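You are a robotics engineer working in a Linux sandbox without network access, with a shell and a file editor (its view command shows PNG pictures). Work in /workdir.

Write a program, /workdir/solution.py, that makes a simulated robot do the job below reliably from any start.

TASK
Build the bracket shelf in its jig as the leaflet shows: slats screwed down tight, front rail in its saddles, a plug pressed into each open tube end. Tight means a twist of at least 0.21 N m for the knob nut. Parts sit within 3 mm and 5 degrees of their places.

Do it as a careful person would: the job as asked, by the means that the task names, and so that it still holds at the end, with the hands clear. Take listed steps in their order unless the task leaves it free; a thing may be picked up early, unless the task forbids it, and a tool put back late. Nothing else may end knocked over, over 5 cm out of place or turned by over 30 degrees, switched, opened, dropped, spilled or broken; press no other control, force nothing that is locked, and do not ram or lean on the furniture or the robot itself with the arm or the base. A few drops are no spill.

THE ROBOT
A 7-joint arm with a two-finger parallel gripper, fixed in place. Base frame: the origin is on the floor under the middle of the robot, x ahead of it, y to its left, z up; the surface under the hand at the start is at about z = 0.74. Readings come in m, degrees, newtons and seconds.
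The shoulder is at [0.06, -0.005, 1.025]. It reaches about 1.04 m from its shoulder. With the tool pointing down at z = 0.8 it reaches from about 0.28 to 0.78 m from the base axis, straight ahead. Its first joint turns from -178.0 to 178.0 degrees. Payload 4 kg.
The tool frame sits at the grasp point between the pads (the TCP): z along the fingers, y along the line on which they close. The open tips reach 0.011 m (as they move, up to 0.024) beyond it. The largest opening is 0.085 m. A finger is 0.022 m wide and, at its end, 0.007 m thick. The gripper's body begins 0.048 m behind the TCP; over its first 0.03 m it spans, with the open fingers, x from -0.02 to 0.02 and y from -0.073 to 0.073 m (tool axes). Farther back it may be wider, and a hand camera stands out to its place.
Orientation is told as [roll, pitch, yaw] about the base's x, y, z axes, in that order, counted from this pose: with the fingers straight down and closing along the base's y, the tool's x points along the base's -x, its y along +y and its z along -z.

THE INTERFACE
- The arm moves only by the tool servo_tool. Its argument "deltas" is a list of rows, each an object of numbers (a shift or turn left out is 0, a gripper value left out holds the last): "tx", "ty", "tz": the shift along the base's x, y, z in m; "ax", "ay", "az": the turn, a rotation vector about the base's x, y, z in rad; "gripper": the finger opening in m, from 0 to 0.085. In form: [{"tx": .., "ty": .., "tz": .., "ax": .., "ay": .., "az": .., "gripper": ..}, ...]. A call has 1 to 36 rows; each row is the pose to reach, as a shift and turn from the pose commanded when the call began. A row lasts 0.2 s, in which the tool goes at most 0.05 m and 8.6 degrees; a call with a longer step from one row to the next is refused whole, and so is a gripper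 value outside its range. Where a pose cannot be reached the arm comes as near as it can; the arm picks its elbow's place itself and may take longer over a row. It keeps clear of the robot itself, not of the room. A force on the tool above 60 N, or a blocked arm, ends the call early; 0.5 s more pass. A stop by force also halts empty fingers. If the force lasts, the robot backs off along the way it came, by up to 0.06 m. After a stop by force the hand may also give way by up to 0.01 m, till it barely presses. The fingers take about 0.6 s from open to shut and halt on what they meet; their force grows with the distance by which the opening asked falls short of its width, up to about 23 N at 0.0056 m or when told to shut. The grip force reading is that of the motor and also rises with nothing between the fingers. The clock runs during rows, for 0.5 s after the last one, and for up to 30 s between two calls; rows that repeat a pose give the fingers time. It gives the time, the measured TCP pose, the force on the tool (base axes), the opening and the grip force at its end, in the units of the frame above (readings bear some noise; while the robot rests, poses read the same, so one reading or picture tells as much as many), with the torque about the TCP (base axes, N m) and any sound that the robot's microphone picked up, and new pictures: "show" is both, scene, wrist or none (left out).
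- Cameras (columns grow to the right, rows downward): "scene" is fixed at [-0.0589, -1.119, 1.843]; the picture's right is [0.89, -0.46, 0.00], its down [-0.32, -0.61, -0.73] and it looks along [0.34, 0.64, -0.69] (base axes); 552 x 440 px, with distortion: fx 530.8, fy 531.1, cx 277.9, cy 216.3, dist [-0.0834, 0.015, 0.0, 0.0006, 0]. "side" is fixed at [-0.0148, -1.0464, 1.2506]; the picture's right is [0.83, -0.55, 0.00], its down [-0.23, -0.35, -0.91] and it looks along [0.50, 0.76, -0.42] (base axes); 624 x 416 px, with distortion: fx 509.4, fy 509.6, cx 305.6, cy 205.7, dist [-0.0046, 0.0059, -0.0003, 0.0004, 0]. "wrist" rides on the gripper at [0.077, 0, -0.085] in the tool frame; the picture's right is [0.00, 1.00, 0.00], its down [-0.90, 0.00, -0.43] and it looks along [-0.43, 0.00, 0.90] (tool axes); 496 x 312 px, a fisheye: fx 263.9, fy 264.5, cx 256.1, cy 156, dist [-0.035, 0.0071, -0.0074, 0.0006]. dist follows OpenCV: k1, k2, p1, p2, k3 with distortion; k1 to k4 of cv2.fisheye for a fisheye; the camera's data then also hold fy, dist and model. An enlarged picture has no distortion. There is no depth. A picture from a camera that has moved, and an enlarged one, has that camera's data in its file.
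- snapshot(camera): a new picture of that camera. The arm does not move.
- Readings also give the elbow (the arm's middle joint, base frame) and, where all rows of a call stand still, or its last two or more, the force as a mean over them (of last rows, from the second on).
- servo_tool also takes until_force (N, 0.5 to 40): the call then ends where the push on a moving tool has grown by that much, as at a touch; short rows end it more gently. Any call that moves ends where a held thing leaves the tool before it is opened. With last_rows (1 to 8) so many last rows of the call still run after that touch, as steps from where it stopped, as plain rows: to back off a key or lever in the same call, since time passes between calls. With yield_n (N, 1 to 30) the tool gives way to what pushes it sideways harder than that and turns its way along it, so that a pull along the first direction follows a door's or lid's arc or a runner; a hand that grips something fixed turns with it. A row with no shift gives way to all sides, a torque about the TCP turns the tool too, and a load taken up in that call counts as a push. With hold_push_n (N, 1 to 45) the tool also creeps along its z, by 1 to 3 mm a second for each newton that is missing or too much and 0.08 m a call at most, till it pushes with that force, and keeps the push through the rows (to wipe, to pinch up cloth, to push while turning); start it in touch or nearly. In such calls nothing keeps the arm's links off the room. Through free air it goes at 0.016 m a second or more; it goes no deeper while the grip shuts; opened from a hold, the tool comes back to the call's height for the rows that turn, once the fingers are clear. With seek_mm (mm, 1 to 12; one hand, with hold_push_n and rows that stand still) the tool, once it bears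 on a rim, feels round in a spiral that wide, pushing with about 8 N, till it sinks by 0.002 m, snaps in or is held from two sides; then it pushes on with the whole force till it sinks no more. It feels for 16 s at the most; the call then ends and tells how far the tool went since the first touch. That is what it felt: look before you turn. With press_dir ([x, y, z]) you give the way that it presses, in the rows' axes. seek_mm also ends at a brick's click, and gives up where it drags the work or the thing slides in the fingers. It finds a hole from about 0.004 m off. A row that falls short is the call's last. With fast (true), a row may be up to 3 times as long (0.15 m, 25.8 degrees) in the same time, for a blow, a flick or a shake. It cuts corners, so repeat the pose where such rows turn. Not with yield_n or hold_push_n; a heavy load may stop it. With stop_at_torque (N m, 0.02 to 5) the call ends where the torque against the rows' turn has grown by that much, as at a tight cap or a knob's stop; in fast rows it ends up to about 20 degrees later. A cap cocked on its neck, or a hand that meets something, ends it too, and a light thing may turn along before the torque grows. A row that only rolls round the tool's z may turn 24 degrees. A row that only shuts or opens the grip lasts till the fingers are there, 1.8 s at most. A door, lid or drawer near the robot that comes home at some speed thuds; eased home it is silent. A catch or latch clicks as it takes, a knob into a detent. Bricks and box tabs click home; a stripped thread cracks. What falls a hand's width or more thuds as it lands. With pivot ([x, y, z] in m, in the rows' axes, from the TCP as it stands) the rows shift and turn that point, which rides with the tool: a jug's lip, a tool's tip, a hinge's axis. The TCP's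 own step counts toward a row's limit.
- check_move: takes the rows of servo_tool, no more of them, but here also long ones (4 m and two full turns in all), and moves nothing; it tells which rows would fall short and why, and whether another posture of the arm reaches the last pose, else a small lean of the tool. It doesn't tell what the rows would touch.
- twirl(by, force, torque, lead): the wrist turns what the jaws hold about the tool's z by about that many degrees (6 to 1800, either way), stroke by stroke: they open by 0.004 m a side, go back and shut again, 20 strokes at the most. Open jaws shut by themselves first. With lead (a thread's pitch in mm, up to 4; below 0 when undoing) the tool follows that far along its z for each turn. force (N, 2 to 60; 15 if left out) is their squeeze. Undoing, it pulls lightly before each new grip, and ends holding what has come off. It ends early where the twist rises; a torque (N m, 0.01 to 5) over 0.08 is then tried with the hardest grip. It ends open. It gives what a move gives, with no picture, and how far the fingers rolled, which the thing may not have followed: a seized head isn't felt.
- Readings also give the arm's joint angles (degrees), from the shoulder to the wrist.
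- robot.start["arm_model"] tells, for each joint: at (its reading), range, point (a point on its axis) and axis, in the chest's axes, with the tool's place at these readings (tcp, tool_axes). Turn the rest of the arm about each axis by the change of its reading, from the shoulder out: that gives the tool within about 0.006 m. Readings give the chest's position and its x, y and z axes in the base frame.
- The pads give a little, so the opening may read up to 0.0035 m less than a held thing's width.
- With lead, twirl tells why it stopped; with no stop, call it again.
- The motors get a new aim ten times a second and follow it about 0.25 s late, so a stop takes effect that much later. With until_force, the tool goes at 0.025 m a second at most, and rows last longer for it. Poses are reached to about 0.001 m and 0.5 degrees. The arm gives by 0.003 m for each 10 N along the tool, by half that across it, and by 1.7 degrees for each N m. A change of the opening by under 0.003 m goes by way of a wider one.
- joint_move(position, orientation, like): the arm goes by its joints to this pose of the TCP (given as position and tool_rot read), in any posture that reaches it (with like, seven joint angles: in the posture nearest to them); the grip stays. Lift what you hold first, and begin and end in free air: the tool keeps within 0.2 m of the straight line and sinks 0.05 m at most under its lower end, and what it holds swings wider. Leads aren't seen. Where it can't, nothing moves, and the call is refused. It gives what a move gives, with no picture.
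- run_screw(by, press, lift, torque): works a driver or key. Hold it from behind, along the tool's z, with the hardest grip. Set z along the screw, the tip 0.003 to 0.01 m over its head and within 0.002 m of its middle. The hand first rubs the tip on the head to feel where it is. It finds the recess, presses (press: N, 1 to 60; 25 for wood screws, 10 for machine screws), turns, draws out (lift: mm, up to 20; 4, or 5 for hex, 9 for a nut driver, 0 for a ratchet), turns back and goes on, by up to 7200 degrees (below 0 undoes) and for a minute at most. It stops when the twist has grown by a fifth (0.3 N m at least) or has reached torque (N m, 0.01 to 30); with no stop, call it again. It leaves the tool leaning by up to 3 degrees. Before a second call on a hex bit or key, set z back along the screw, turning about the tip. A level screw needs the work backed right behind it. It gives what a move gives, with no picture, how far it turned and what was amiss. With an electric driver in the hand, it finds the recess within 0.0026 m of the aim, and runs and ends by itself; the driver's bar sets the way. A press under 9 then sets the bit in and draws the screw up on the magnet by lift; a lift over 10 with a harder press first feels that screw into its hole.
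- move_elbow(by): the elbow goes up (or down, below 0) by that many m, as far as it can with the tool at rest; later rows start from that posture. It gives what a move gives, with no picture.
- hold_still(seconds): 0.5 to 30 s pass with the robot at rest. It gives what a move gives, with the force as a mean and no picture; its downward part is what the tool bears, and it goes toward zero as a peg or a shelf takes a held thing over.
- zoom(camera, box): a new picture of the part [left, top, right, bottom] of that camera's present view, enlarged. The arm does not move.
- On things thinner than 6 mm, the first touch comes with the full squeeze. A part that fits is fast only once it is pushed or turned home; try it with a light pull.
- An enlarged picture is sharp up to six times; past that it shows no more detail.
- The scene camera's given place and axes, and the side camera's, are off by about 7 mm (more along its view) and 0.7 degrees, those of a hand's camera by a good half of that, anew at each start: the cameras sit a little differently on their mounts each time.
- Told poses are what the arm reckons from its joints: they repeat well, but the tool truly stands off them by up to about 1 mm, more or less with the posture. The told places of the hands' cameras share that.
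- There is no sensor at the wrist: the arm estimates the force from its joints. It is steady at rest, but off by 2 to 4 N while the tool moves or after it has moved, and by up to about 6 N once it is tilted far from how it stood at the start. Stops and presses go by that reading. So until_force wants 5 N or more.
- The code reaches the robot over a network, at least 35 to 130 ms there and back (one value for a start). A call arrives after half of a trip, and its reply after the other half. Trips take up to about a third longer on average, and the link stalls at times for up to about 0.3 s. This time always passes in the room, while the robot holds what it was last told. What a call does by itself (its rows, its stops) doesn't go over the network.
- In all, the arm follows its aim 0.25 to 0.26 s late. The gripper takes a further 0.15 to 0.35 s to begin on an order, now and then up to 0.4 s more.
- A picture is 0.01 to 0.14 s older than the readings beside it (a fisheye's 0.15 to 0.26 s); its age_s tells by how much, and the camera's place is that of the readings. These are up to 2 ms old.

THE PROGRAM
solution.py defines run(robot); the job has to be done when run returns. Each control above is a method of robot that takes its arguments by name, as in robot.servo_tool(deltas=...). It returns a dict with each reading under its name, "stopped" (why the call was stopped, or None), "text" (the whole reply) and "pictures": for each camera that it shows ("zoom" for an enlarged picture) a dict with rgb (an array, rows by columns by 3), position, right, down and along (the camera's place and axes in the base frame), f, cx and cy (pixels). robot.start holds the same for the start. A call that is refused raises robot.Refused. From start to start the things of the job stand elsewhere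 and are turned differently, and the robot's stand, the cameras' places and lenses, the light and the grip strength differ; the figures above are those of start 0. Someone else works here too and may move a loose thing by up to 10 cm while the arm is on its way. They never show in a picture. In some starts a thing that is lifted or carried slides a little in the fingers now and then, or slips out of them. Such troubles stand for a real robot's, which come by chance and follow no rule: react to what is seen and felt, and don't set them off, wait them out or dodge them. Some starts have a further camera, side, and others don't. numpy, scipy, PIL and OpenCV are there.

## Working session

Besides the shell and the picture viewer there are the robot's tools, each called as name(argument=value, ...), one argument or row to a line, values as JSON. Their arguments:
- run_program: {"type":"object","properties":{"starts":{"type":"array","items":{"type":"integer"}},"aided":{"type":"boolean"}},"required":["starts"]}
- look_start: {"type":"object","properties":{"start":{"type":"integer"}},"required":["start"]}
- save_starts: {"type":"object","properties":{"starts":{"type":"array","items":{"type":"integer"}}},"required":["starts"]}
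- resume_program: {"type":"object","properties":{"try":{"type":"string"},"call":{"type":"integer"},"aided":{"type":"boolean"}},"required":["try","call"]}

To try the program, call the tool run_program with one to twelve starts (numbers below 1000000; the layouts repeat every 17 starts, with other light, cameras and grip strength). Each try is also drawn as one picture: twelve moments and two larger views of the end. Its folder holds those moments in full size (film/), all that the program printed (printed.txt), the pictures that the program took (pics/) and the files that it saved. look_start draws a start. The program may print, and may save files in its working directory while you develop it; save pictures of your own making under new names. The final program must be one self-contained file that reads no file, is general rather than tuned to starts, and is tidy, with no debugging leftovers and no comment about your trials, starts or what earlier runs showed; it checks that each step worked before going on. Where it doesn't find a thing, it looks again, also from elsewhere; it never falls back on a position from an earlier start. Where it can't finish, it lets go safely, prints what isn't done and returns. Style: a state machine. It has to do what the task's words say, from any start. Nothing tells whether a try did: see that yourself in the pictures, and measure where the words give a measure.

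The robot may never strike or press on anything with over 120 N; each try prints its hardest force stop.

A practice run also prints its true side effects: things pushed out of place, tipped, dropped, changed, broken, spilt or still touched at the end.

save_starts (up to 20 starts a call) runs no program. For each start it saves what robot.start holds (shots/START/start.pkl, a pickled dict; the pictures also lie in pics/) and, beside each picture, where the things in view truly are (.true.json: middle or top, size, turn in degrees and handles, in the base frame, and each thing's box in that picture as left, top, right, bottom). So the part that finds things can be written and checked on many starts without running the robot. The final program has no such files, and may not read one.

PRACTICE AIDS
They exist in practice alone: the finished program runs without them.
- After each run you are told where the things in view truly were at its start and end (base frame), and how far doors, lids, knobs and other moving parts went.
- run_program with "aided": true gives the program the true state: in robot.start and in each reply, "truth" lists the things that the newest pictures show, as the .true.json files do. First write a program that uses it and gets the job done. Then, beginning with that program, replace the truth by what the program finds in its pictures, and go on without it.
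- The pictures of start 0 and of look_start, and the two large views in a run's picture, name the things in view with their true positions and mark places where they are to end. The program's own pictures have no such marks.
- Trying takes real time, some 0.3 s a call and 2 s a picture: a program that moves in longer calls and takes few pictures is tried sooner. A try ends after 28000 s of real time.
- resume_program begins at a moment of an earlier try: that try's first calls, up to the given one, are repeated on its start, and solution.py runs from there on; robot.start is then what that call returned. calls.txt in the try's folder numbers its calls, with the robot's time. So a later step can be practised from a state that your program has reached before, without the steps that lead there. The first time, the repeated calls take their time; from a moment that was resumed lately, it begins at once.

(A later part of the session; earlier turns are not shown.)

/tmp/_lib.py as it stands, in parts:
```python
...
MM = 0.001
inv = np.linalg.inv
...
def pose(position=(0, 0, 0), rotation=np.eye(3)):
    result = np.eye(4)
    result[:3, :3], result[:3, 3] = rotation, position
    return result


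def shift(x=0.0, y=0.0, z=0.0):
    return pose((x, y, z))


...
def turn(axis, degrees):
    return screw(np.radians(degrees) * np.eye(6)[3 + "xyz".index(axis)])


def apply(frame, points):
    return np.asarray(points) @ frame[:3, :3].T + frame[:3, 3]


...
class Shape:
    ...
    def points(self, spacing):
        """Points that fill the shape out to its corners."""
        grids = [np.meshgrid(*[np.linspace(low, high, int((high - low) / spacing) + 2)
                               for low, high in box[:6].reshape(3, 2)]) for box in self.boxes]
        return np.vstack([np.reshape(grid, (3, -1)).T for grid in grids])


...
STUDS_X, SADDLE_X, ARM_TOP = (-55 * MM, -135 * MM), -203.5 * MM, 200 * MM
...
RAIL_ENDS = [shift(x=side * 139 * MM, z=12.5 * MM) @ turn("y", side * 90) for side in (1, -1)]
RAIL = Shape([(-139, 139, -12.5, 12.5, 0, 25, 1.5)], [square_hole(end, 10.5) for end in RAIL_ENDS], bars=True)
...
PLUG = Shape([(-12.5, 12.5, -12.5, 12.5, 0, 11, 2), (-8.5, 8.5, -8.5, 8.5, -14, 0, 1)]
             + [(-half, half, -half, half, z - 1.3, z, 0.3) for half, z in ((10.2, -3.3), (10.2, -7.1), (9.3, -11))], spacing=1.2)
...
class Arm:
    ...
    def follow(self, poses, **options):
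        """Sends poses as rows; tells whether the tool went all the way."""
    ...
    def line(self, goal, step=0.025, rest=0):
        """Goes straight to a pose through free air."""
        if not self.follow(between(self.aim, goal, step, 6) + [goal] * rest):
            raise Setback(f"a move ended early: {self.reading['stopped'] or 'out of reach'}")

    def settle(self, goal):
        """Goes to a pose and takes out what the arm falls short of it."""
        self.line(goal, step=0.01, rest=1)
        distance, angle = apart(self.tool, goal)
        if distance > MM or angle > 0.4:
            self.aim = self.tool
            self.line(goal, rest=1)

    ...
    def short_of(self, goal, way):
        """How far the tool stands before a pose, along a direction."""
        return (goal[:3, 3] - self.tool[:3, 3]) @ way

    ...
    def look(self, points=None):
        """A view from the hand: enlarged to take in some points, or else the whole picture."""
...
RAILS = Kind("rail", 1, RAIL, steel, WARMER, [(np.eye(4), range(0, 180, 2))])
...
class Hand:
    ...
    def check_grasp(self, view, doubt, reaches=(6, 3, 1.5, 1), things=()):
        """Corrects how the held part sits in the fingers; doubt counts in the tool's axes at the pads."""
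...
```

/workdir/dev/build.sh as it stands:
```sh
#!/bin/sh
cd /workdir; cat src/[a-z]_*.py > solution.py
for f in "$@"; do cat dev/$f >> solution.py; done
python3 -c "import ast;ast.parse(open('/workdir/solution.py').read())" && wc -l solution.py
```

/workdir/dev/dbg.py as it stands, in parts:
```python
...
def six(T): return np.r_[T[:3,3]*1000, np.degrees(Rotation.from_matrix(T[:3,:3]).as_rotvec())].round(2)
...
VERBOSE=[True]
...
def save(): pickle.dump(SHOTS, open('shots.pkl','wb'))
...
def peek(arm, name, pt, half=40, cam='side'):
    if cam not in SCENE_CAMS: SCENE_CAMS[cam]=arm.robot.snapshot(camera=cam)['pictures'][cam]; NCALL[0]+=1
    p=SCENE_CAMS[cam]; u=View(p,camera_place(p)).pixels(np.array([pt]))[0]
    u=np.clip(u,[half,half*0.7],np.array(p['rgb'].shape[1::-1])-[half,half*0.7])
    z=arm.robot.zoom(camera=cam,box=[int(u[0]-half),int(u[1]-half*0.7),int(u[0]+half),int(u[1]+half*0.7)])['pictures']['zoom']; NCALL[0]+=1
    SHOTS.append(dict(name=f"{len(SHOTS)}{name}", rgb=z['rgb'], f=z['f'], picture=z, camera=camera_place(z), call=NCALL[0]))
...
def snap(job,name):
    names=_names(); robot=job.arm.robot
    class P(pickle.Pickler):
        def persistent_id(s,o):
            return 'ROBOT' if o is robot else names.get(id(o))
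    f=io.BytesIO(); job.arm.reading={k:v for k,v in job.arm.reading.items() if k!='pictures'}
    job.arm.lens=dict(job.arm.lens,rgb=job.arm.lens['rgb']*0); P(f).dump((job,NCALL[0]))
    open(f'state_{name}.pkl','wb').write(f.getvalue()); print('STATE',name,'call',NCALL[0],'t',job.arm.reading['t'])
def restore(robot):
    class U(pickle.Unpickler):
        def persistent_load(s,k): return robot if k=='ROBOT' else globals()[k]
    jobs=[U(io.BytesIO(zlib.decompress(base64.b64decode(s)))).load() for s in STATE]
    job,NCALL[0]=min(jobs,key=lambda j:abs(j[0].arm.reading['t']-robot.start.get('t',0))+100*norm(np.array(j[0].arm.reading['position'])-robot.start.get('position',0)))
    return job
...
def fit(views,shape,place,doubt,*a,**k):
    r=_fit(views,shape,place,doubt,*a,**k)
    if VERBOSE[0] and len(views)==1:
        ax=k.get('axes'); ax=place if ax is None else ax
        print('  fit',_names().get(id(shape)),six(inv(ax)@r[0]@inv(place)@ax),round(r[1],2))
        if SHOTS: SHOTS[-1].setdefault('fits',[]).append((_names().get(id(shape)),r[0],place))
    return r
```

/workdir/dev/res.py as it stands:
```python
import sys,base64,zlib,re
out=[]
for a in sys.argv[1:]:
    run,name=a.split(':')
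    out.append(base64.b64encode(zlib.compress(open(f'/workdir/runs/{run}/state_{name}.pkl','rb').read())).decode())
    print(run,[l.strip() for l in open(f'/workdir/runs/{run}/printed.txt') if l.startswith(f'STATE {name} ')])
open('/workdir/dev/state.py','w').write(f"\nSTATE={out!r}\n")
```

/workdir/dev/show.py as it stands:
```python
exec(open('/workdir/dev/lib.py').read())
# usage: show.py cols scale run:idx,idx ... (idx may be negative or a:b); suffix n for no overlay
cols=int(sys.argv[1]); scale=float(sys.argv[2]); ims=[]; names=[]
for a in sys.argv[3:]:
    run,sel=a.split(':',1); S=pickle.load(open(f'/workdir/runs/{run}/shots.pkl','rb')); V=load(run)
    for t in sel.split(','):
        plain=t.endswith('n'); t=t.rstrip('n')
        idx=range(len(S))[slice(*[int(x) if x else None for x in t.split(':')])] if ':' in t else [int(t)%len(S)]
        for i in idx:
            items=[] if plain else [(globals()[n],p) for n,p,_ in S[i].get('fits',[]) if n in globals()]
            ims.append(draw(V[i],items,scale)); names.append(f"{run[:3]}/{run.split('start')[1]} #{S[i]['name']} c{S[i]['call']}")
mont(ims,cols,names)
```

View /workdir/pics/m.png

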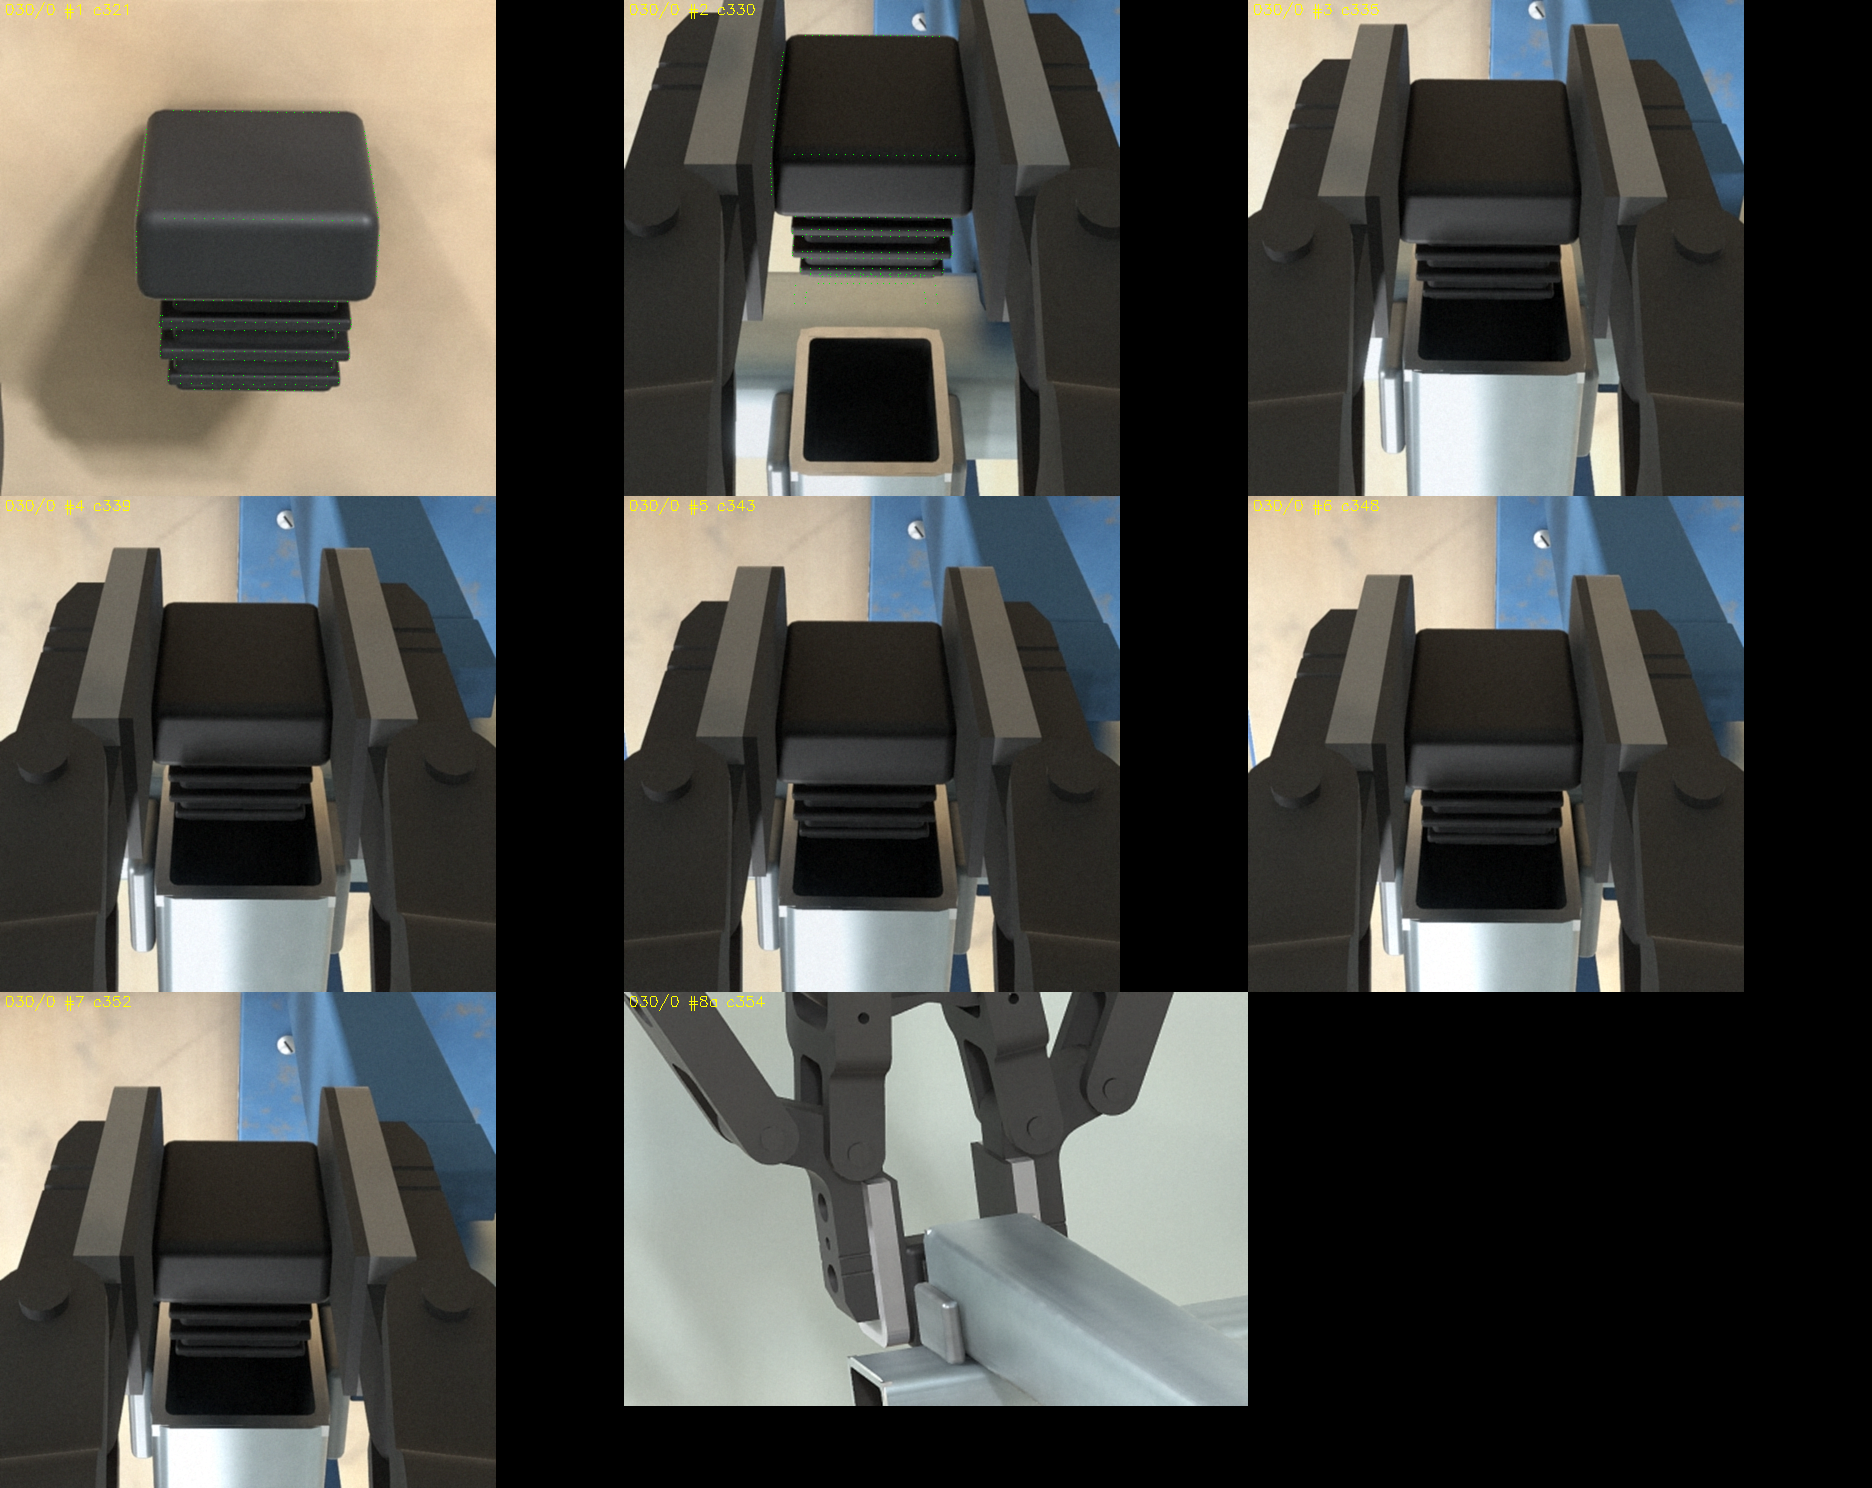

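```bash
cd /workdir; cat > dev/x4.py <<'EOF'

def run(robot):
    job=restore(robot); arm,bench,hand=job.arm,job.bench,job.hand; arm.heard=''
    J=bench.jig.place
    rail=[p for p in bench.parts if p.kind is RAILS][0]; plug=arm.held
    rail.place=J@shift(SADDLE_X,-0.002,0.212)@turn('z',90)
    try:
            e=max(RAIL_ENDS,key=lambda e:(rail.place@e)[1,3])
            def end(): return max((rail.place@e@turn('z',a) for a in (0,90,180,270)),key=lambda f:f[2,0])
            def tool(x=0,z=0,y=0): return end()@shift(x,y,z)@arm.grasp
            arm.line(tool(0.01,0.045))
            v=arm.look(np.vstack([apply(end(),PLUG.points(1)),apply(arm.aim@inv(arm.grasp),PLUG.points(1))]))
            hand.check_grasp(v,(1,0.3,1,0.5,1,1),(3,2,1,0.7))
            rail.place,ag,_=fit([v],RAIL,rail.place,(2,2,0.7,0,0,0),(3,2,1,0.7),things=[plug],axes=pose(end()[:3,3],bench.jig.place[:3,:3]))
            arm.settle(tool(0,0.018)); snap(job,'before')
            way=-end()[:3,2]
            for d in (12,8,4,2,1,0,-1,-2,-3,-4,-6):
                arm.follow([tool(0,d*MM)]*3); print(d,arm.reading['mean force'],arm.short_of(tool(),way))
                if d in (8,2,0,-3,-6): arm.look(apply(end(),PLUG.points(1)*1.8))
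                if arm.heard: break
            peek(arm,'a',tool()[:3,3],30)
    finally:
        save()
EOF
python3 dev/res.py 030_start0:before; dev/build.sh dbg.py state.py x4.py
```

```text
030_start0 ['STATE before call 331 t 426.1']
1209 solution.py
```

resume_program(
  try="030_start0",
  call=331,
)

```text
start 0: the program ran to its end; ended at 447 s after 27 calls; force stops 0; side effects: shelf plug3 is still touched; picture: runs/031_start0/film.png
truly, at the start (base frame, m): shelf bracket middle [0.448, -0.417, 0.752], turned 170.0 degrees; shelf bracket middle [0.38, -0.51, 0.752], turned 159.0 degrees; pine slat middle [0.396, 0.097, 0.747], turned -2.0 degrees; pine slat middle [0.446, 0.203, 0.747], turned -5.0 degrees; front rail middle [0.446, 0.283, 0.752], turned -1.0 degrees; knob nut middle [0.258, -0.121, 0.75], turned 43.0 degrees; knob nut middle [0.489, -0.468, 0.75], turned -84.0 degrees; knob nut middle [0.354, -0.455, 0.75], turned -56.0 degrees; knob nut middle [0.39, -0.541, 0.75], turned -108.0 degrees; tube plug middle [0.338, 0.426, 0.758], turned -90.0 degrees; tube plug middle [0.338, 0.37, 0.758], turned -90.0 degrees; tube plug middle [0.398, 0.426, 0.758], turned -90.0 degrees; tube plug middle [0.398, 0.37, 0.758], turned -90.0 degrees; tube plug middle [0.458, 0.426, 0.758], turned -90.0 degrees; tube plug middle [0.458, 0.37, 0.758], turned -90.0 degrees
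truly, at the end (base frame, m): shelf bracket middle [0.406, 0.008, 0.866], turned -90.0 degrees; shelf bracket middle [0.406, -0.212, 0.866], turned -90.0 degrees; pine slat middle [0.465, -0.102, 0.959], turned -90.0 degrees; pine slat middle [0.446, 0.203, 0.747], turned -5.0 degrees; front rail middle [0.314, -0.111, 0.964], turned -90.0 degrees; knob nut middle [0.258, -0.121, 0.75], turned 43.0 degrees; knob nut middle [0.489, -0.468, 0.75], turned -84.0 degrees; knob nut middle [0.354, -0.455, 0.75], turned -56.0 degrees; knob nut middle [0.39, -0.541, 0.75], turned -108.0 degrees; tube plug middle [0.518, -0.212, 0.951], turned -180.0 degrees; tube plug middle [0.519, 0.008, 0.951], turned -180.0 degrees; tube plug middle [0.398, 0.426, 0.758], turned -90.0 degrees; tube plug middle [0.314, 0.028, 0.964], turned 1.0 degrees; tube plug middle [0.458, 0.426, 0.758], turned -90.0 degrees; tube plug middle [0.458, 0.37, 0.758], turned -90.0 degrees
  [332] servo 2  t=427.1 p=[314.7 92.7 987.7] F=[1.3 0.2 0.5] w=24.8 
  [333] servo 1  t=427.9 p=[314.7 92.7 987.9] F=[1.0 0.4 0.5] w=24.8 
  fit PLUG [ 0.29  0.25 -0.23  0.04 -0.53  0.47] 0.86
  fit RAIL [-0.24 -0.87  0.    0.    0.    0.  ] 1.0
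  [335] servo 4  t=429.3 p=[314.0 64.6 978.0] F=[0.9 0.7 -0.2] w=24.8 
STATE before call 335 t 429.3
  [336] servo 3  t=430.5 p=[313.9 59.1 978.0] F=[1.2 1.1 -0.1] w=24.8 
12 [1.03, 1.11, 0.14] 0.012279353293019053
  [337] servo 3  t=431.6 p=[314.2 55.9 978.5] F=[-0.9 3.6 1.7] w=24.8 
8 [-0.88, 3.51, 1.71] 0.00907958848964003
  [338] servo 1  t=432.4 p=[314.3 55.8 978.6] F=[-0.4 3.0 2.0] w=24.8 
  [340] servo 3  t=433.7 p=[314.9 51.1 978.6] F=[-0.5 3.5 4.2] w=24.8 
4 [-0.35, 3.44, 3.26] 0.004280352120596622
  [341] servo 3  t=434.8 p=[314.8 49.1 978.6] F=[-1.5 3.6 5.3] w=24.8 
2 [-1.68, 3.92, 5.31] 0.0022802418565065655
  [342] servo 1  t=435.6 p=[314.8 49.0 978.6] F=[-1.2 3.5 5.4] w=24.8 
  [344] servo 3  t=436.8 p=[314.8 47.8 978.3] F=[-1.1 2.9 4.7] w=24.8 
1 [-1.01, 3.19, 4.68] 0.0009803035976183837
  [345] servo 3  t=438.0 p=[314.7 47.2 978.5] F=[-0.9 3.5 5.0] w=24.8 
0 [-0.97, 3.73, 5.36] 0.0003801518299740327
  [346] servo 1  t=438.7 p=[314.7 47.0 978.5] F=[-0.8 3.4 5.2] w=24.8 
  [348] servo 3  t=440.0 p=[315.1 46.1 978.4] F=[-1.2 4.2 8.0] w=24.8 
-1 [-1.44, 4.41, 7.95] -0.0007193809625825379
  [349] servo 3  t=441.3 p=[315.1 45.6 978.4] F=[-1.1 4.2 7.6] w=24.8 
-2 [-1.29, 4.35, 7.69] -0.001219380641195273
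  [350] servo 3  t=442.4 p=[314.8 44.5 978.3] F=[-0.7 5.1 7.6] w=24.8 
-3 [-0.78, 5.17, 7.5] -0.0023196942812256692
  [351] servo 1  t=443.2 p=[314.8 44.3 978.3] F=[-0.8 4.5 7.6] w=24.8 
  [353] servo 3  t=444.4 p=[314.4 43.1 978.5] F=[-1.2 5.2 7.2] w=24.8 
-4 [-1.07, 5.67, 7.42] -0.0037201801835677413
  [354] servo 3  t=445.6 p=[314.6 41.7 978.5] F=[-1.1 6.4 7.1] w=24.8 
-6 [-1.22, 6.36, 7.34] -0.005119956184405163
  [355] servo 1  t=446.3 p=[314.6 41.6 978.5] F=[-1.4 6.0 7.0] w=24.8
```

```bash
cd /workdir; python3 dev/show.py 4 0.8 031_start0:0:
```

```text
(no output)
```

View /workdir/pics/m.png

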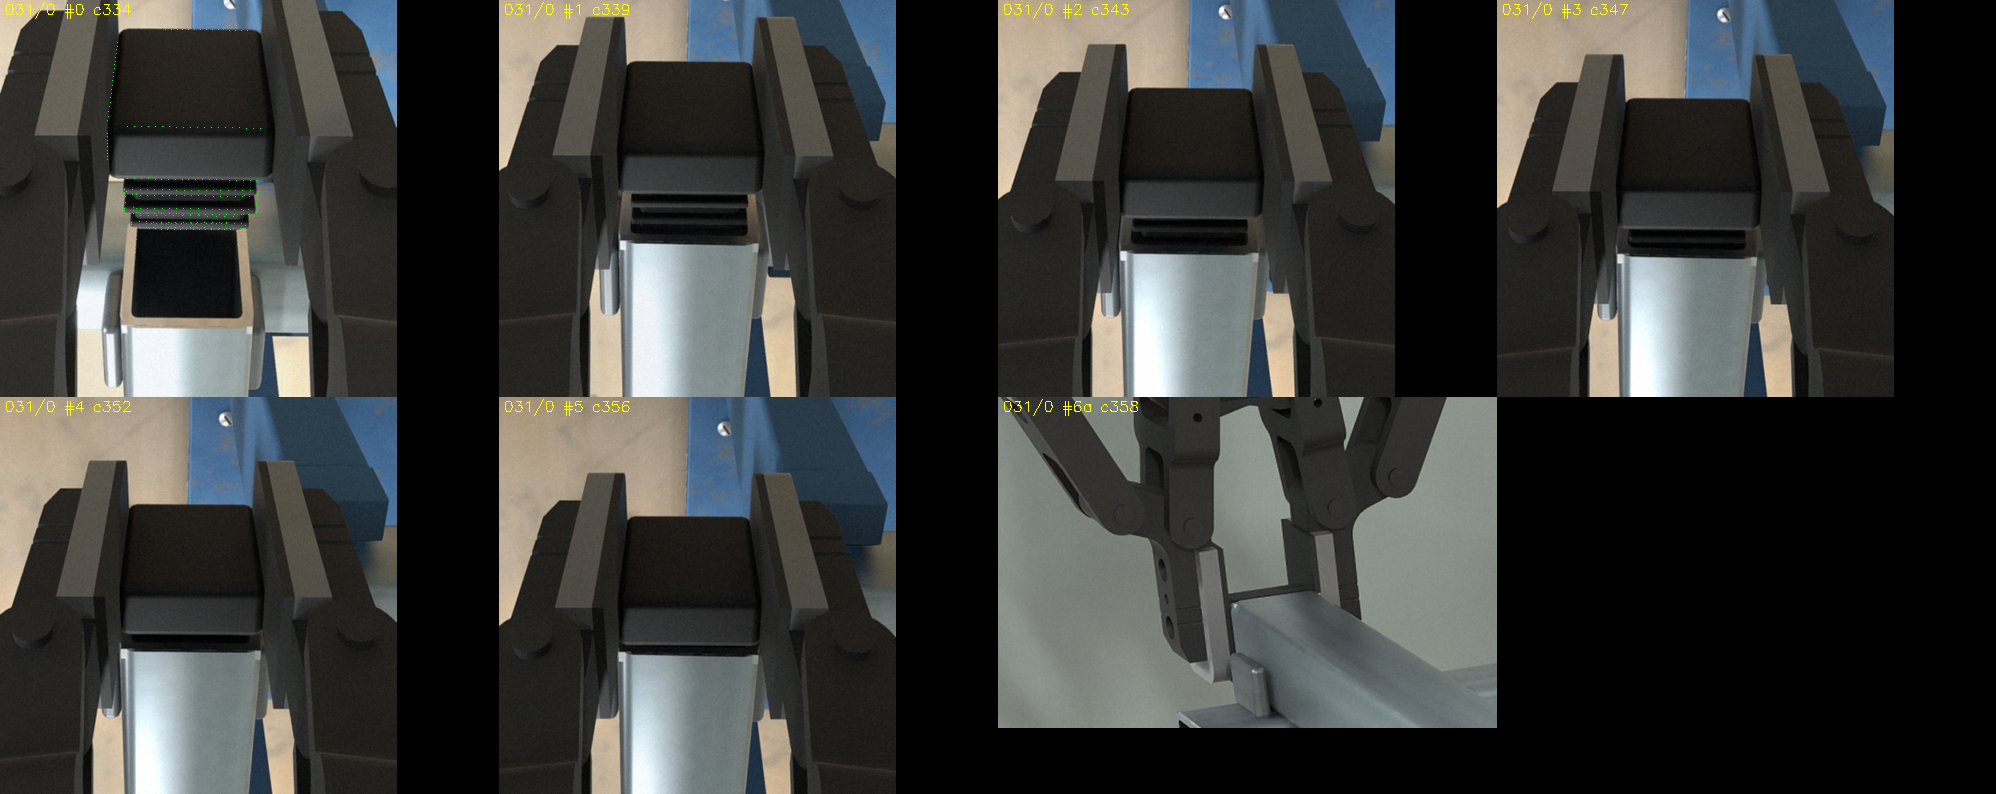

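```bash
cd /workdir; cat > dev/x4.py <<'EOF'

def run(robot):
    job=restore(robot); arm,bench,hand=job.arm,job.bench,job.hand; arm.heard=''
    J=bench.jig.place
    rail=[p for p in bench.parts if p.kind is RAILS][0]; plug=arm.held
    VERBOSE[0]=False
    try:
            e=max(RAIL_ENDS,key=lambda e:(rail.place@e)[1,3])
            def end(): return max((rail.place@e@turn('z',a) for a in (0,90,180,270)),key=lambda f:f[2,0])
            def tool(x=0,z=0,y=0): return end()@shift(x,y,z)@arm.grasp
            way=-end()[:3,2]
            X=0.0008
            for d in (18,12,8,4,2,1,0,-1,-2,-3,-4,-6,-8,-10,-12):
                arm.follow([tool(X,d*MM)]*3); print(d,arm.reading['mean force'],arm.reading['ft_torque'],six(inv(end())@arm.tool@inv(arm.grasp)),arm.heard)
                if d in (8,2,0,-3,-6,-12) or arm.heard: arm.look(apply(end(),PLUG.points(1)*1.8))
                if arm.heard: break
    finally:
        save()
EOF
python3 dev/res.py 031_start0:before; dev/build.sh dbg.py state.py x4.py
```

```text
031_start0 ['STATE before call 335 t 429.3']
1204 solution.py
```

resume_program(
  try="031_start0",
  call=335,
)

```text
start 0: the program ran to its end; ended at 452 s after 27 calls; force stops 0; side effects: shelf plug3 is still touched; picture: runs/032_start0/film.png
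truly, at the start (base frame, m): shelf bracket middle [0.448, -0.417, 0.752], turned 170.0 degrees; shelf bracket middle [0.38, -0.51, 0.752], turned 159.0 degrees; pine slat middle [0.396, 0.097, 0.747], turned -2.0 degrees; pine slat middle [0.446, 0.203, 0.747], turned -5.0 degrees; front rail middle [0.446, 0.283, 0.752], turned -1.0 degrees; knob nut middle [0.258, -0.121, 0.75], turned 43.0 degrees; knob nut middle [0.489, -0.468, 0.75], turned -84.0 degrees; knob nut middle [0.354, -0.455, 0.75], turned -56.0 degrees; knob nut middle [0.39, -0.541, 0.75], turned -108.0 degrees; tube plug middle [0.338, 0.426, 0.758], turned -90.0 degrees; tube plug middle [0.338, 0.37, 0.758], turned -90.0 degrees; tube plug middle [0.398, 0.426, 0.758], turned -90.0 degrees; tube plug middle [0.398, 0.37, 0.758], turned -90.0 degrees; tube plug middle [0.458, 0.426, 0.758], turned -90.0 degrees; tube plug middle [0.458, 0.37, 0.758], turned -90.0 degrees
truly, at the end (base frame, m): shelf bracket middle [0.406, 0.008, 0.866], turned -90.0 degrees; shelf bracket middle [0.406, -0.212, 0.866], turned -90.0 degrees; pine slat middle [0.465, -0.102, 0.959], turned -90.0 degrees; pine slat middle [0.446, 0.203, 0.747], turned -5.0 degrees; front rail middle [0.314, -0.117, 0.964], turned -90.0 degrees; knob nut middle [0.258, -0.121, 0.75], turned 43.0 degrees; knob nut middle [0.489, -0.468, 0.75], turned -84.0 degrees; knob nut middle [0.354, -0.455, 0.75], turned -56.0 degrees; knob nut middle [0.39, -0.541, 0.75], turned -108.0 degrees; tube plug middle [0.518, -0.212, 0.951], turned -180.0 degrees; tube plug middle [0.519, 0.008, 0.951], turned -180.0 degrees; tube plug middle [0.398, 0.426, 0.758], turned -90.0 degrees; tube plug middle [0.314, 0.022, 0.964], turned 1.0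 degrees; tube plug middle [0.458, 0.426, 0.758], turned -90.0 degrees; tube plug middle [0.458, 0.37, 0.758], turned -90.0 degrees
18 [1.07, 0.94, -0.18] [-0.16, 0.3, 0.06] [ 0.78 -0.27 18.39  0.35  0.02 -0.04] 
12 [-0.71, 1.68, 0.05] [-0.27, 0.18, 0.09] [ 0.7  -0.16 12.27  0.35 -0.08 -0.04] 
8 [-0.01, 1.08, 0.19] [-0.16, 0.33, 0.07] [ 0.7  -0.06  8.67  0.35 -0.08 -0.04] 
4 [-0.56, 1.45, 1.1] [-0.29, 0.27, 0.07] [ 0.99 -0.1   3.78 -0.16  0.43 -0.33] 
2 [-0.3, 1.51, 0.87] [-0.28, 0.29, 0.07] [ 1.09  0.18  2.38 -0.16  0.43 -0.23] 
1 [0.25, 1.58, 0.7] [-0.33, 0.24, 0.15] [ 0.77 -0.1   0.99  0.25 -0.38  0.05] 
0 [0.76, 2.91, 0.24] [-0.36, 0.24, 0.14] [ 0.74 -0.5   0.32  0.25 -0.28  0.06] 
-1 [0.91, 2.23, 0.44] [-0.31, 0.32, 0.14] [ 0.76 -0.26 -0.79 -0.25  0.12 -0.14] 
-2 [0.27, 2.61, -0.11] [-0.4, 0.26, 0.16] [ 0.76  0.14 -1.89 -0.25  0.12 -0.14] 
-3 [0.76, 2.98, -0.11] [-0.37, 0.22, 0.12] [ 0.86 -0.16 -2.59 -0.25  0.12 -0.14] 
-4 [-1.06, 3.17, 0.61] [-0.42, 0.08, 0.09] [ 0.95  0.33 -3.99  0.15  0.12 -0.14] 
-6 [-1.04, 1.97, 0.0] [-0.34, 0.01, 0.11] [ 0.95  0.26 -6.09  0.25  0.13 -0.14] 
-8 [-0.86, 2.3, 0.5] [-0.38, 0.15, 0.09] [ 0.64  0.17 -7.09  0.15 -0.28  0.16] 
-10 [-0.6, 1.9, 0.9] [-0.29, 0.2, 0.11] [ 0.94  0.09 -9.19  0.15 -0.28  0.06] 
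-12 [-0.12, 2.66, 0.61] [-0.41, 0.16, 0.14] [  1.14   0.19 -11.29   0.15  -0.28   0.06]
```

```bash
cd /workdir; python3 dev/show.py 3 0.8 032_start0:0:
```

```text
(no output)
```

View /workdir/pics/m.png

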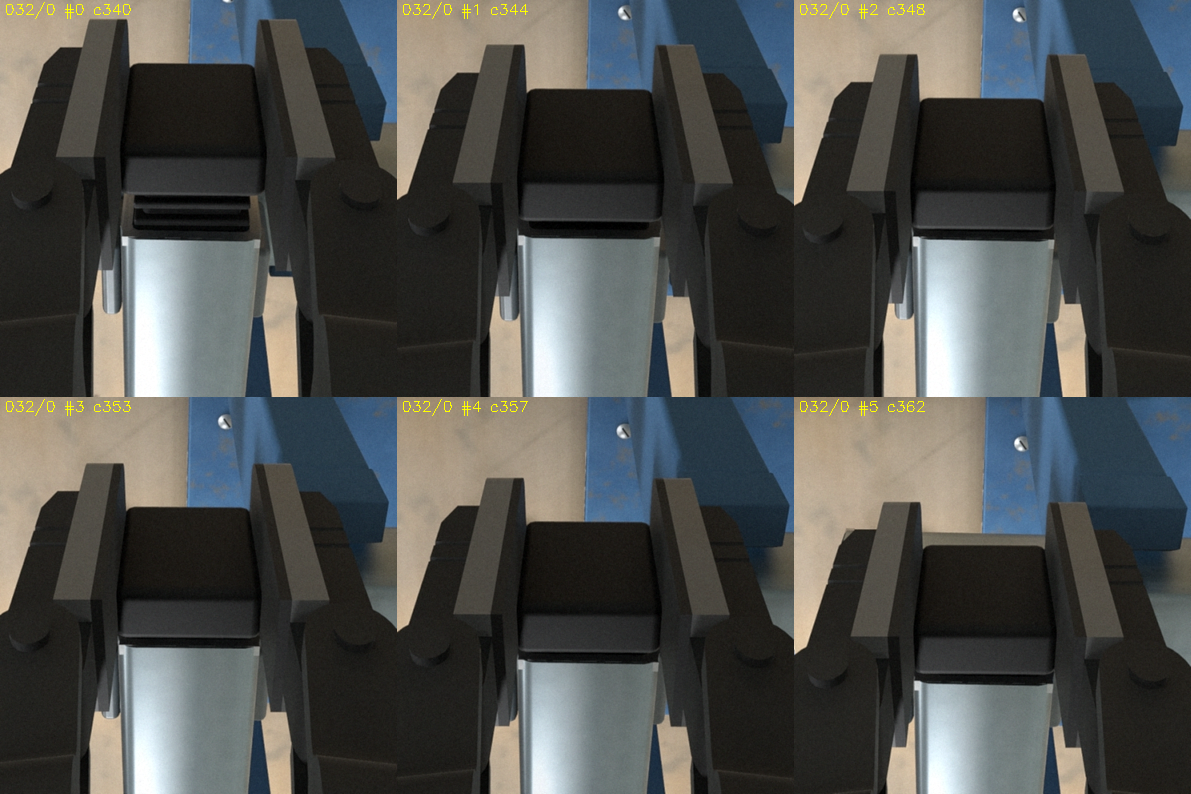

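```bash
cd /workdir; tail -32 runs/028_start0/printed.txt | cut -c1-220; ls runs/028_start0; ls pics; cat runs/020_start0/printed.txt | grep -n -i -B3 -A3 "snap" | cut -c1-260
```

```text
  [279] servo 2  t=345.2 p=[314.2 -102.7 1001.8] F=[-2.5 1.3 -2.4] w=24.8 
  [280] servo 2  t=346.2 p=[314.2 -103.1 1002.8] F=[-1.5 2.0 -3.3] w=24.8 
  [283] servo 5 {'until_force': 8} t=347.9 p=[313.5 -103.0 982.4] F=[-4.3 0.3 0.3] w=25.3 
short -0.0016232998389360542
STATE railin call 284 t 347.9
  [285] servo 3 {'until_force': 15} t=349.1 p=[313.4 -102.8 981.9] F=[-1.9 1.9 -2.5] w=24.8 stopped in row 3: the force on the tool changed by as much as was asked; the commanded pose now lies on the row's line, as far a
short -0.00212329983893611
  [286] servo 3 {'until_force': 25} t=350.3 p=[314.5 -102.9 976.5] F=[-7.5 1.8 16.9] w=24.8 
short -0.007523299838936071
  [288] servo 3  t=351.5 p=[314.5 -102.9 976.5] F=[-8.5 -0.4 15.8] w=24.8 
[-8.38, -0.14, 15.93]
  [289] servo 3  t=352.7 p=[314.5 -102.8 976.5] F=[-8.3 -0.3 16.0] w=24.8 
[-8.36, -0.28, 15.94]
  [290] servo 3  t=353.8 p=[314.5 -102.7 976.4] F=[-7.3 -3.7 15.1] w=24.8 
[-7.55, -3.71, 15.16]
  [291] servo 3  t=355.0 p=[314.5 -102.5 976.4] F=[-8.7 -5.6 15.2] w=24.8 
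[-8.81, -5.88, 15.19]
  [292] servo 3  t=356.2 p=[314.7 -101.0 976.2] F=[-7.2 -5.6 14.2] w=24.8 
[-7.35, -5.61, 14.17]
  [293] servo 3  t=357.3 p=[314.7 -101.2 976.1] F=[-7.2 6.3 15.2] w=24.8 
[-7.03, 6.03, 15.32]
  [294] servo 3  t=358.5 p=[314.7 -101.2 976.1] F=[-6.1 6.2 10.8] w=24.8 
[-6.14, 6.25, 10.75]
  [295] servo 3  t=359.6 p=[314.6 -101.6 976.2] F=[-4.9 4.9 5.9] w=24.8 
[-4.8, 4.86, 5.94]
  [296] servo 3  t=360.8 p=[314.6 -101.6 976.2] F=[-4.8 2.9 1.2] w=24.8 
[-4.75, 3.02, 1.11]
  [297] servo 3  t=362.0 p=[314.7 -101.7 976.2] F=[-7.3 3.8 13.4] w=24.8 
[-7.43, 3.91, 13.47]
  [298] servo 1  t=363.7 p=[314.7 -101.8 976.2] F=[0.2 1.1 0.1] w=41.6 
  [299] servo 4  t=365.0 p=[314.5 -101.8 1019.7] F=[0.0 1.0 0.4] w=41.6 
STATE rail call 299 t 365.0
calls.txt
film
film.png
pics
printed.txt
shots.pkl
solution.py
state_rail.pkl
state_railin.pkl
leafA.png
leafB.png
m.png
m1.png
scenes0.png
scenes1.png
scenes2.png
101-  [322] servo 2  t=424.1 p=[239.0 -210.5 953.1] F=[-0.5 1.4 0.0] w=25.6 
102-  [323] servo 4  t=425.5 p=[250.2 -210.7 953.4] F=[-1.4 2.4 -0.3] w=25.6 
103-  [324] servo 1  t=426.2 p=[250.1 -210.8 953.5] F=[-1.2 2.5 -0.3] w=25.6 
104:  [327] servo 7 {'until_force': 6} t=428.4 p=[268.0 -211.3 952.9] F=[-3.4 1.0 -0.3] w=25.3 heard: snap
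105-short 0.0010453054285257661
106-  [328] servo 1  t=429.1 p=[267.9 -211.3 952.9] F=[-3.1 0.5 -0.2] w=25.3 
107-  [331] servo 10 {'hold_push_n': 20 'seek_mm': 4 'press_dir': [0.9999989776119966 -0.0011153142861338922 0.0008949016740209202]} t=442.3 p=[269.9 -212.8 953.0] F=[-1.3 2.9 -0.3] w=25.3 the tool went since the first touch: [0.0018, -0.0012, 0.0002] | stoppe
```

```bash
cd /workdir; sed -n 40,112p runs/020_start0/printed.txt | cut -c1-420
```

```text
  [258] servo 1  t=329.2 p=[232.8 8.9 986.8] F=[2.4 1.7 0.5] w=24.8 
  fit PLUG [ 0.02  0.12 -0.65  0.09  2.25 -0.13] 0.81
  fit BRACKET [-0. -0. -0.  0.  0. -0.] 0.0
  [260] servo 2  t=330.3 p=[237.8 9.0 951.1] F=[0.7 2.5 1.4] w=24.8 
  [261] servo 4  t=331.7 p=[248.3 9.5 951.2] F=[0.5 2.6 0.5] w=24.8 
  [262] servo 1  t=332.4 p=[248.2 9.5 951.2] F=[0.6 2.8 0.8] w=24.8 
  [266] servo 7 {'until_force': 6} t=334.2 p=[257.9 9.0 951.6] F=[0.4 2.1 0.8] w=24.8 stopped in row 5: the force on the tool changed by as much as was asked; the commanded pose now lies on the row's line, as far along as the tool got
short 0.009755638352823332
  [267] servo 1  t=335.0 p=[257.7 9.0 951.5] F=[0.5 1.8 1.2] w=24.8 
  [270] servo 10 {'hold_push_n': 20 'seek_mm': 4 'press_dir': [0.9999989776119964 -0.0011153142861338925 0.0008949016740209203]} t=337.8 p=[270.0 8.0 952.5] F=[-1.4 0.0 -0.6] w=24.8 the tool went since the first touch: [0.0109, -0.0007, 0.0004] | stopped in row 10: it sank and bears again, or is held from two sides; the commanded pose is now the measured one
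short -0.0023462700020745767 [-2.39 -0.91 -1.13  0.22  2.35  0.17] [-8.03, 1.94, 3.49]
  [271] servo 1  t=338.5 p=[270.0 8.1 952.6] F=[-1.2 -0.1 -1.0] w=24.8 
  [274] servo 1  t=339.8 p=[270.0 8.1 952.7] F=[-0.6 0.2 -0.1] w=40.0 
  [275] servo 4  t=341.2 p=[270.8 8.9 1003.0] F=[0.1 0.8 -0.6] w=40.0 
  [276] servo 1  t=341.9 p=[270.6 8.9 1002.6] F=[-0.5 0.9 -0.7] w=40.0 
STATE armleft call 278 t 341.9
  [279] servo 1  t=343.6 p=[270.6 8.9 1002.6] F=[-0.4 1.1 -0.9] w=41.9 
  [280] joint   t=349.6 p=[294.8 39.8 1004.3] F=[-0.5 2.1 1.2] w=41.9 
  [281] joint   t=354.0 p=[314.1 81.8 1005.1] F=[0.8 0.1 -0.2] w=41.9 
  [282] joint   t=357.3 p=[389.7 140.3 951.3] F=[-2.1 2.8 0.8] w=41.9 
  [283] joint   t=360.5 p=[402.7 237.4 836.7] F=[-0.3 0.8 0.1] w=41.9 
  [284] joint   t=364.8 p=[346.4 425.7 817.4] F=[-0.2 -0.5 1.0] w=41.9 
  [285] servo 1  t=365.6 p=[346.5 425.7 817.6] F=[-0.1 -0.5 0.9] w=41.9 
  fit PLUG [-1.89 -1.52 -0.43  0.    0.   -0.96] 0.72
  [287] servo 1  t=366.5 p=[356.3 426.5 806.8] F=[-0.5 -0.8 -0.7] w=41.9 
  [288] servo 7 {'until_force': 10} t=368.4 p=[383.1 426.5 784.3] F=[0.5 0.6 0.0] w=41.9 
  [289] servo 2  t=369.4 p=[382.6 426.6 784.3] F=[0.7 0.6 0.0] w=41.9 
  [290] servo 2  t=370.4 p=[383.0 425.2 785.0] F=[-0.2 -0.2 -0.6] w=41.9 
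  [291] servo 2  t=371.3 p=[382.6 426.2 784.8] F=[0.4 0.6 -1.2] w=41.9 
  [292] servo 1  t=372.5 p=[382.7 426.1 784.9] F=[0.8 0.6 -1.4] w=24.8 
  [293] servo 5  t=374.1 p=[382.7 425.7 835.1] F=[0.4 0.3 -0.5] w=24.8 
  [294] servo 1  t=374.8 p=[382.5 425.8 834.8] F=[0.6 0.3 -0.2] w=24.8 
  fit PLUG [ 0.32  0.16 -0.3  -0.   -0.39 -0.07] 0.95
  [296] joint   t=377.9 p=[585.4 188.0 940.2] F=[-2.5 3.8 1.1] w=24.8 
  [297] joint   t=382.0 p=[737.9 226.2 934.0] F=[-0.4 0.7 -0.2] w=24.8 
  [298] joint   t=384.3 p=[591.0 382.4 810.4] F=[-0.2 1.3 -0.9] w=24.8 
  [299] servo 2  t=385.3 p=[590.3 382.9 777.9] F=[-0.1 0.2 -0.8] w=24.8 
  [300] servo 4 {'until_force': 6} t=386.7 p=[591.0 382.3 771.4] F=[-0.4 -0.7 3.6] w=24.8 
  [301] servo 1  t=387.8 p=[590.8 381.8 769.2] F=[0.2 0.0 -0.5] w=41.3 
  [302] servo 4  t=389.2 p=[608.9 363.5 811.7] F=[-1.3 2.1 1.0] w=41.3 
laid [ 55.21 500.1   13.39  92.72 -38.28 106.63]
  [304] servo 1  t=390.8 p=[609.0 363.8 812.0] F=[-1.1 2.6 1.2] w=41.9 
  [305] joint   t=395.5 p=[637.3 373.3 856.0] F=[0.2 -0.9 -0.5] w=41.9 
  [306] joint   t=399.5 p=[625.4 283.3 824.6] F=[-0.2 1.4 0.9] w=41.9 
  [307] joint   t=401.5 p=[576.9 396.0 817.5] F=[0.8 1.3 -0.4] w=41.9 
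  [308] servo 1  t=402.3 p=[576.8 395.9 817.3] F=[-0.2 1.6 0.2] w=41.9 
  fit PLUG [ 0.44 -0.31 -0.27 -2.99 -1.83  3.88] 0.66
lying [ 55.73 499.82  13.2   91.62 -33.23 111.17] 11.439327712343072
  [310] servo 1  t=403.1 p=[577.5 396.1 803.6] F=[0.4 2.4 -0.7] w=41.9 
  [311] servo 8 {'until_force': 10} t=405.3 p=[583.0 391.2 768.5] F=[0.1 1.2 -1.0] w=41.9 
  [312] servo 2  t=406.3 p=[582.7 391.5 769.1] F=[0.5 1.0 -1.0] w=41.9 
  [313] servo 2  t=407.2 p=[582.5 391.3 768.1] F=[-0.2 1.9 -0.2] w=41.9 
  [314] servo 2  t=408.2 p=[581.6 391.8 768.3] F=[-0.2 1.1 0.2] w=41.9 
  [315] servo 1  t=409.4 p=[581.6 391.8 768.4] F=[0.1 1.1 0.0] w=25.6 
  [316] servo 5  t=410.9 p=[581.8 392.0 818.4] F=[-0.3 2.1 0.4] w=25.6 
  [317] joint   t=417.0 p=[517.9 162.1 997.7] F=[0.0 3.2 1.7] w=25.6 
  [318] joint   t=420.7 p=[312.0 -214.8 1106.7] F=[0.0 1.9 0.9] w=25.6 
  [319] joint   t=422.3 p=[233.9 -211.4 986.9] F=[0.7 1.7 -0.2] w=25.6 
  [320] servo 1  t=423.1 p=[234.3 -211.5 987.2] F=[0.7 1.7 -0.2] w=25.6 
  fit PLUG [-0.67 -0.21  0.85  0.03 -0.8  -0.08] 0.8
  fit BRACKET [-0.52 -0.03  0.11  0.    0.   -0.  ] 0.69
  [322] servo 2  t=424.1 p=[239.0 -210.5 953.1] F=[-0.5 1.4 0.0] w=25.6 
  [323] servo 4  t=425.5 p=[250.2 -210.7 953.4] F=[-1.4 2.4 -0.3] w=25.6 
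  [324] servo 1  t=426.2 p=[250.1 -210.8 953.5] F=[-1.2 2.5 -0.3] w=25.6 
  [327] servo 7 {'until_force': 6} t=428.4 p=[268.0 -211.3 952.9] F=[-3.4 1.0 -0.3] w=25.3 heard: snap
short 0.0010453054285257661
  [328] servo 1  t=429.1 p=[267.9 -211.3 952.9] F=[-3.1 0.5 -0.2] w=25.3 
  [331] servo 10 {'hold_push_n': 20 'seek_mm': 4 'press_dir': [0.9999989776119966 -0.0011153142861338922 0.0008949016740209202]} t=442.3 p=[269.9 -212.8 953.0] F=[-1.3 2.9 -0.3] w=25.3 the tool went since the first touch: [0.0018, -0.0012, 0.0002] | stopped in row 10: it sank and bears again, or is held from two sides; the commanded pose is now the measured one
short -0.0008564550905335878 [ 0.86  1.56  0.2   0.25 -3.49  0.35] [-8.8, 0.79, -0.05]
  [332] servo 1  t=443.1 p=[269.9 -212.9 953.1] F=[-1.4 2.9 -0.9] w=25.3 
  [335] servo 1  t=444.4 p=[270.5 -212.9 953.6] F=[-0.6 3.7 0.1] w=40.0 
  [336] servo 4  t=445.7 p=[272.4 -212.8 1003.4] F=[0.5 3.0 -1.3] w=40.0 
  [337] servo 1  t=446.5 p=[272.3 -212.7 1003.8] F=[-0.2 2.5 -1.2] w=40.0 
```

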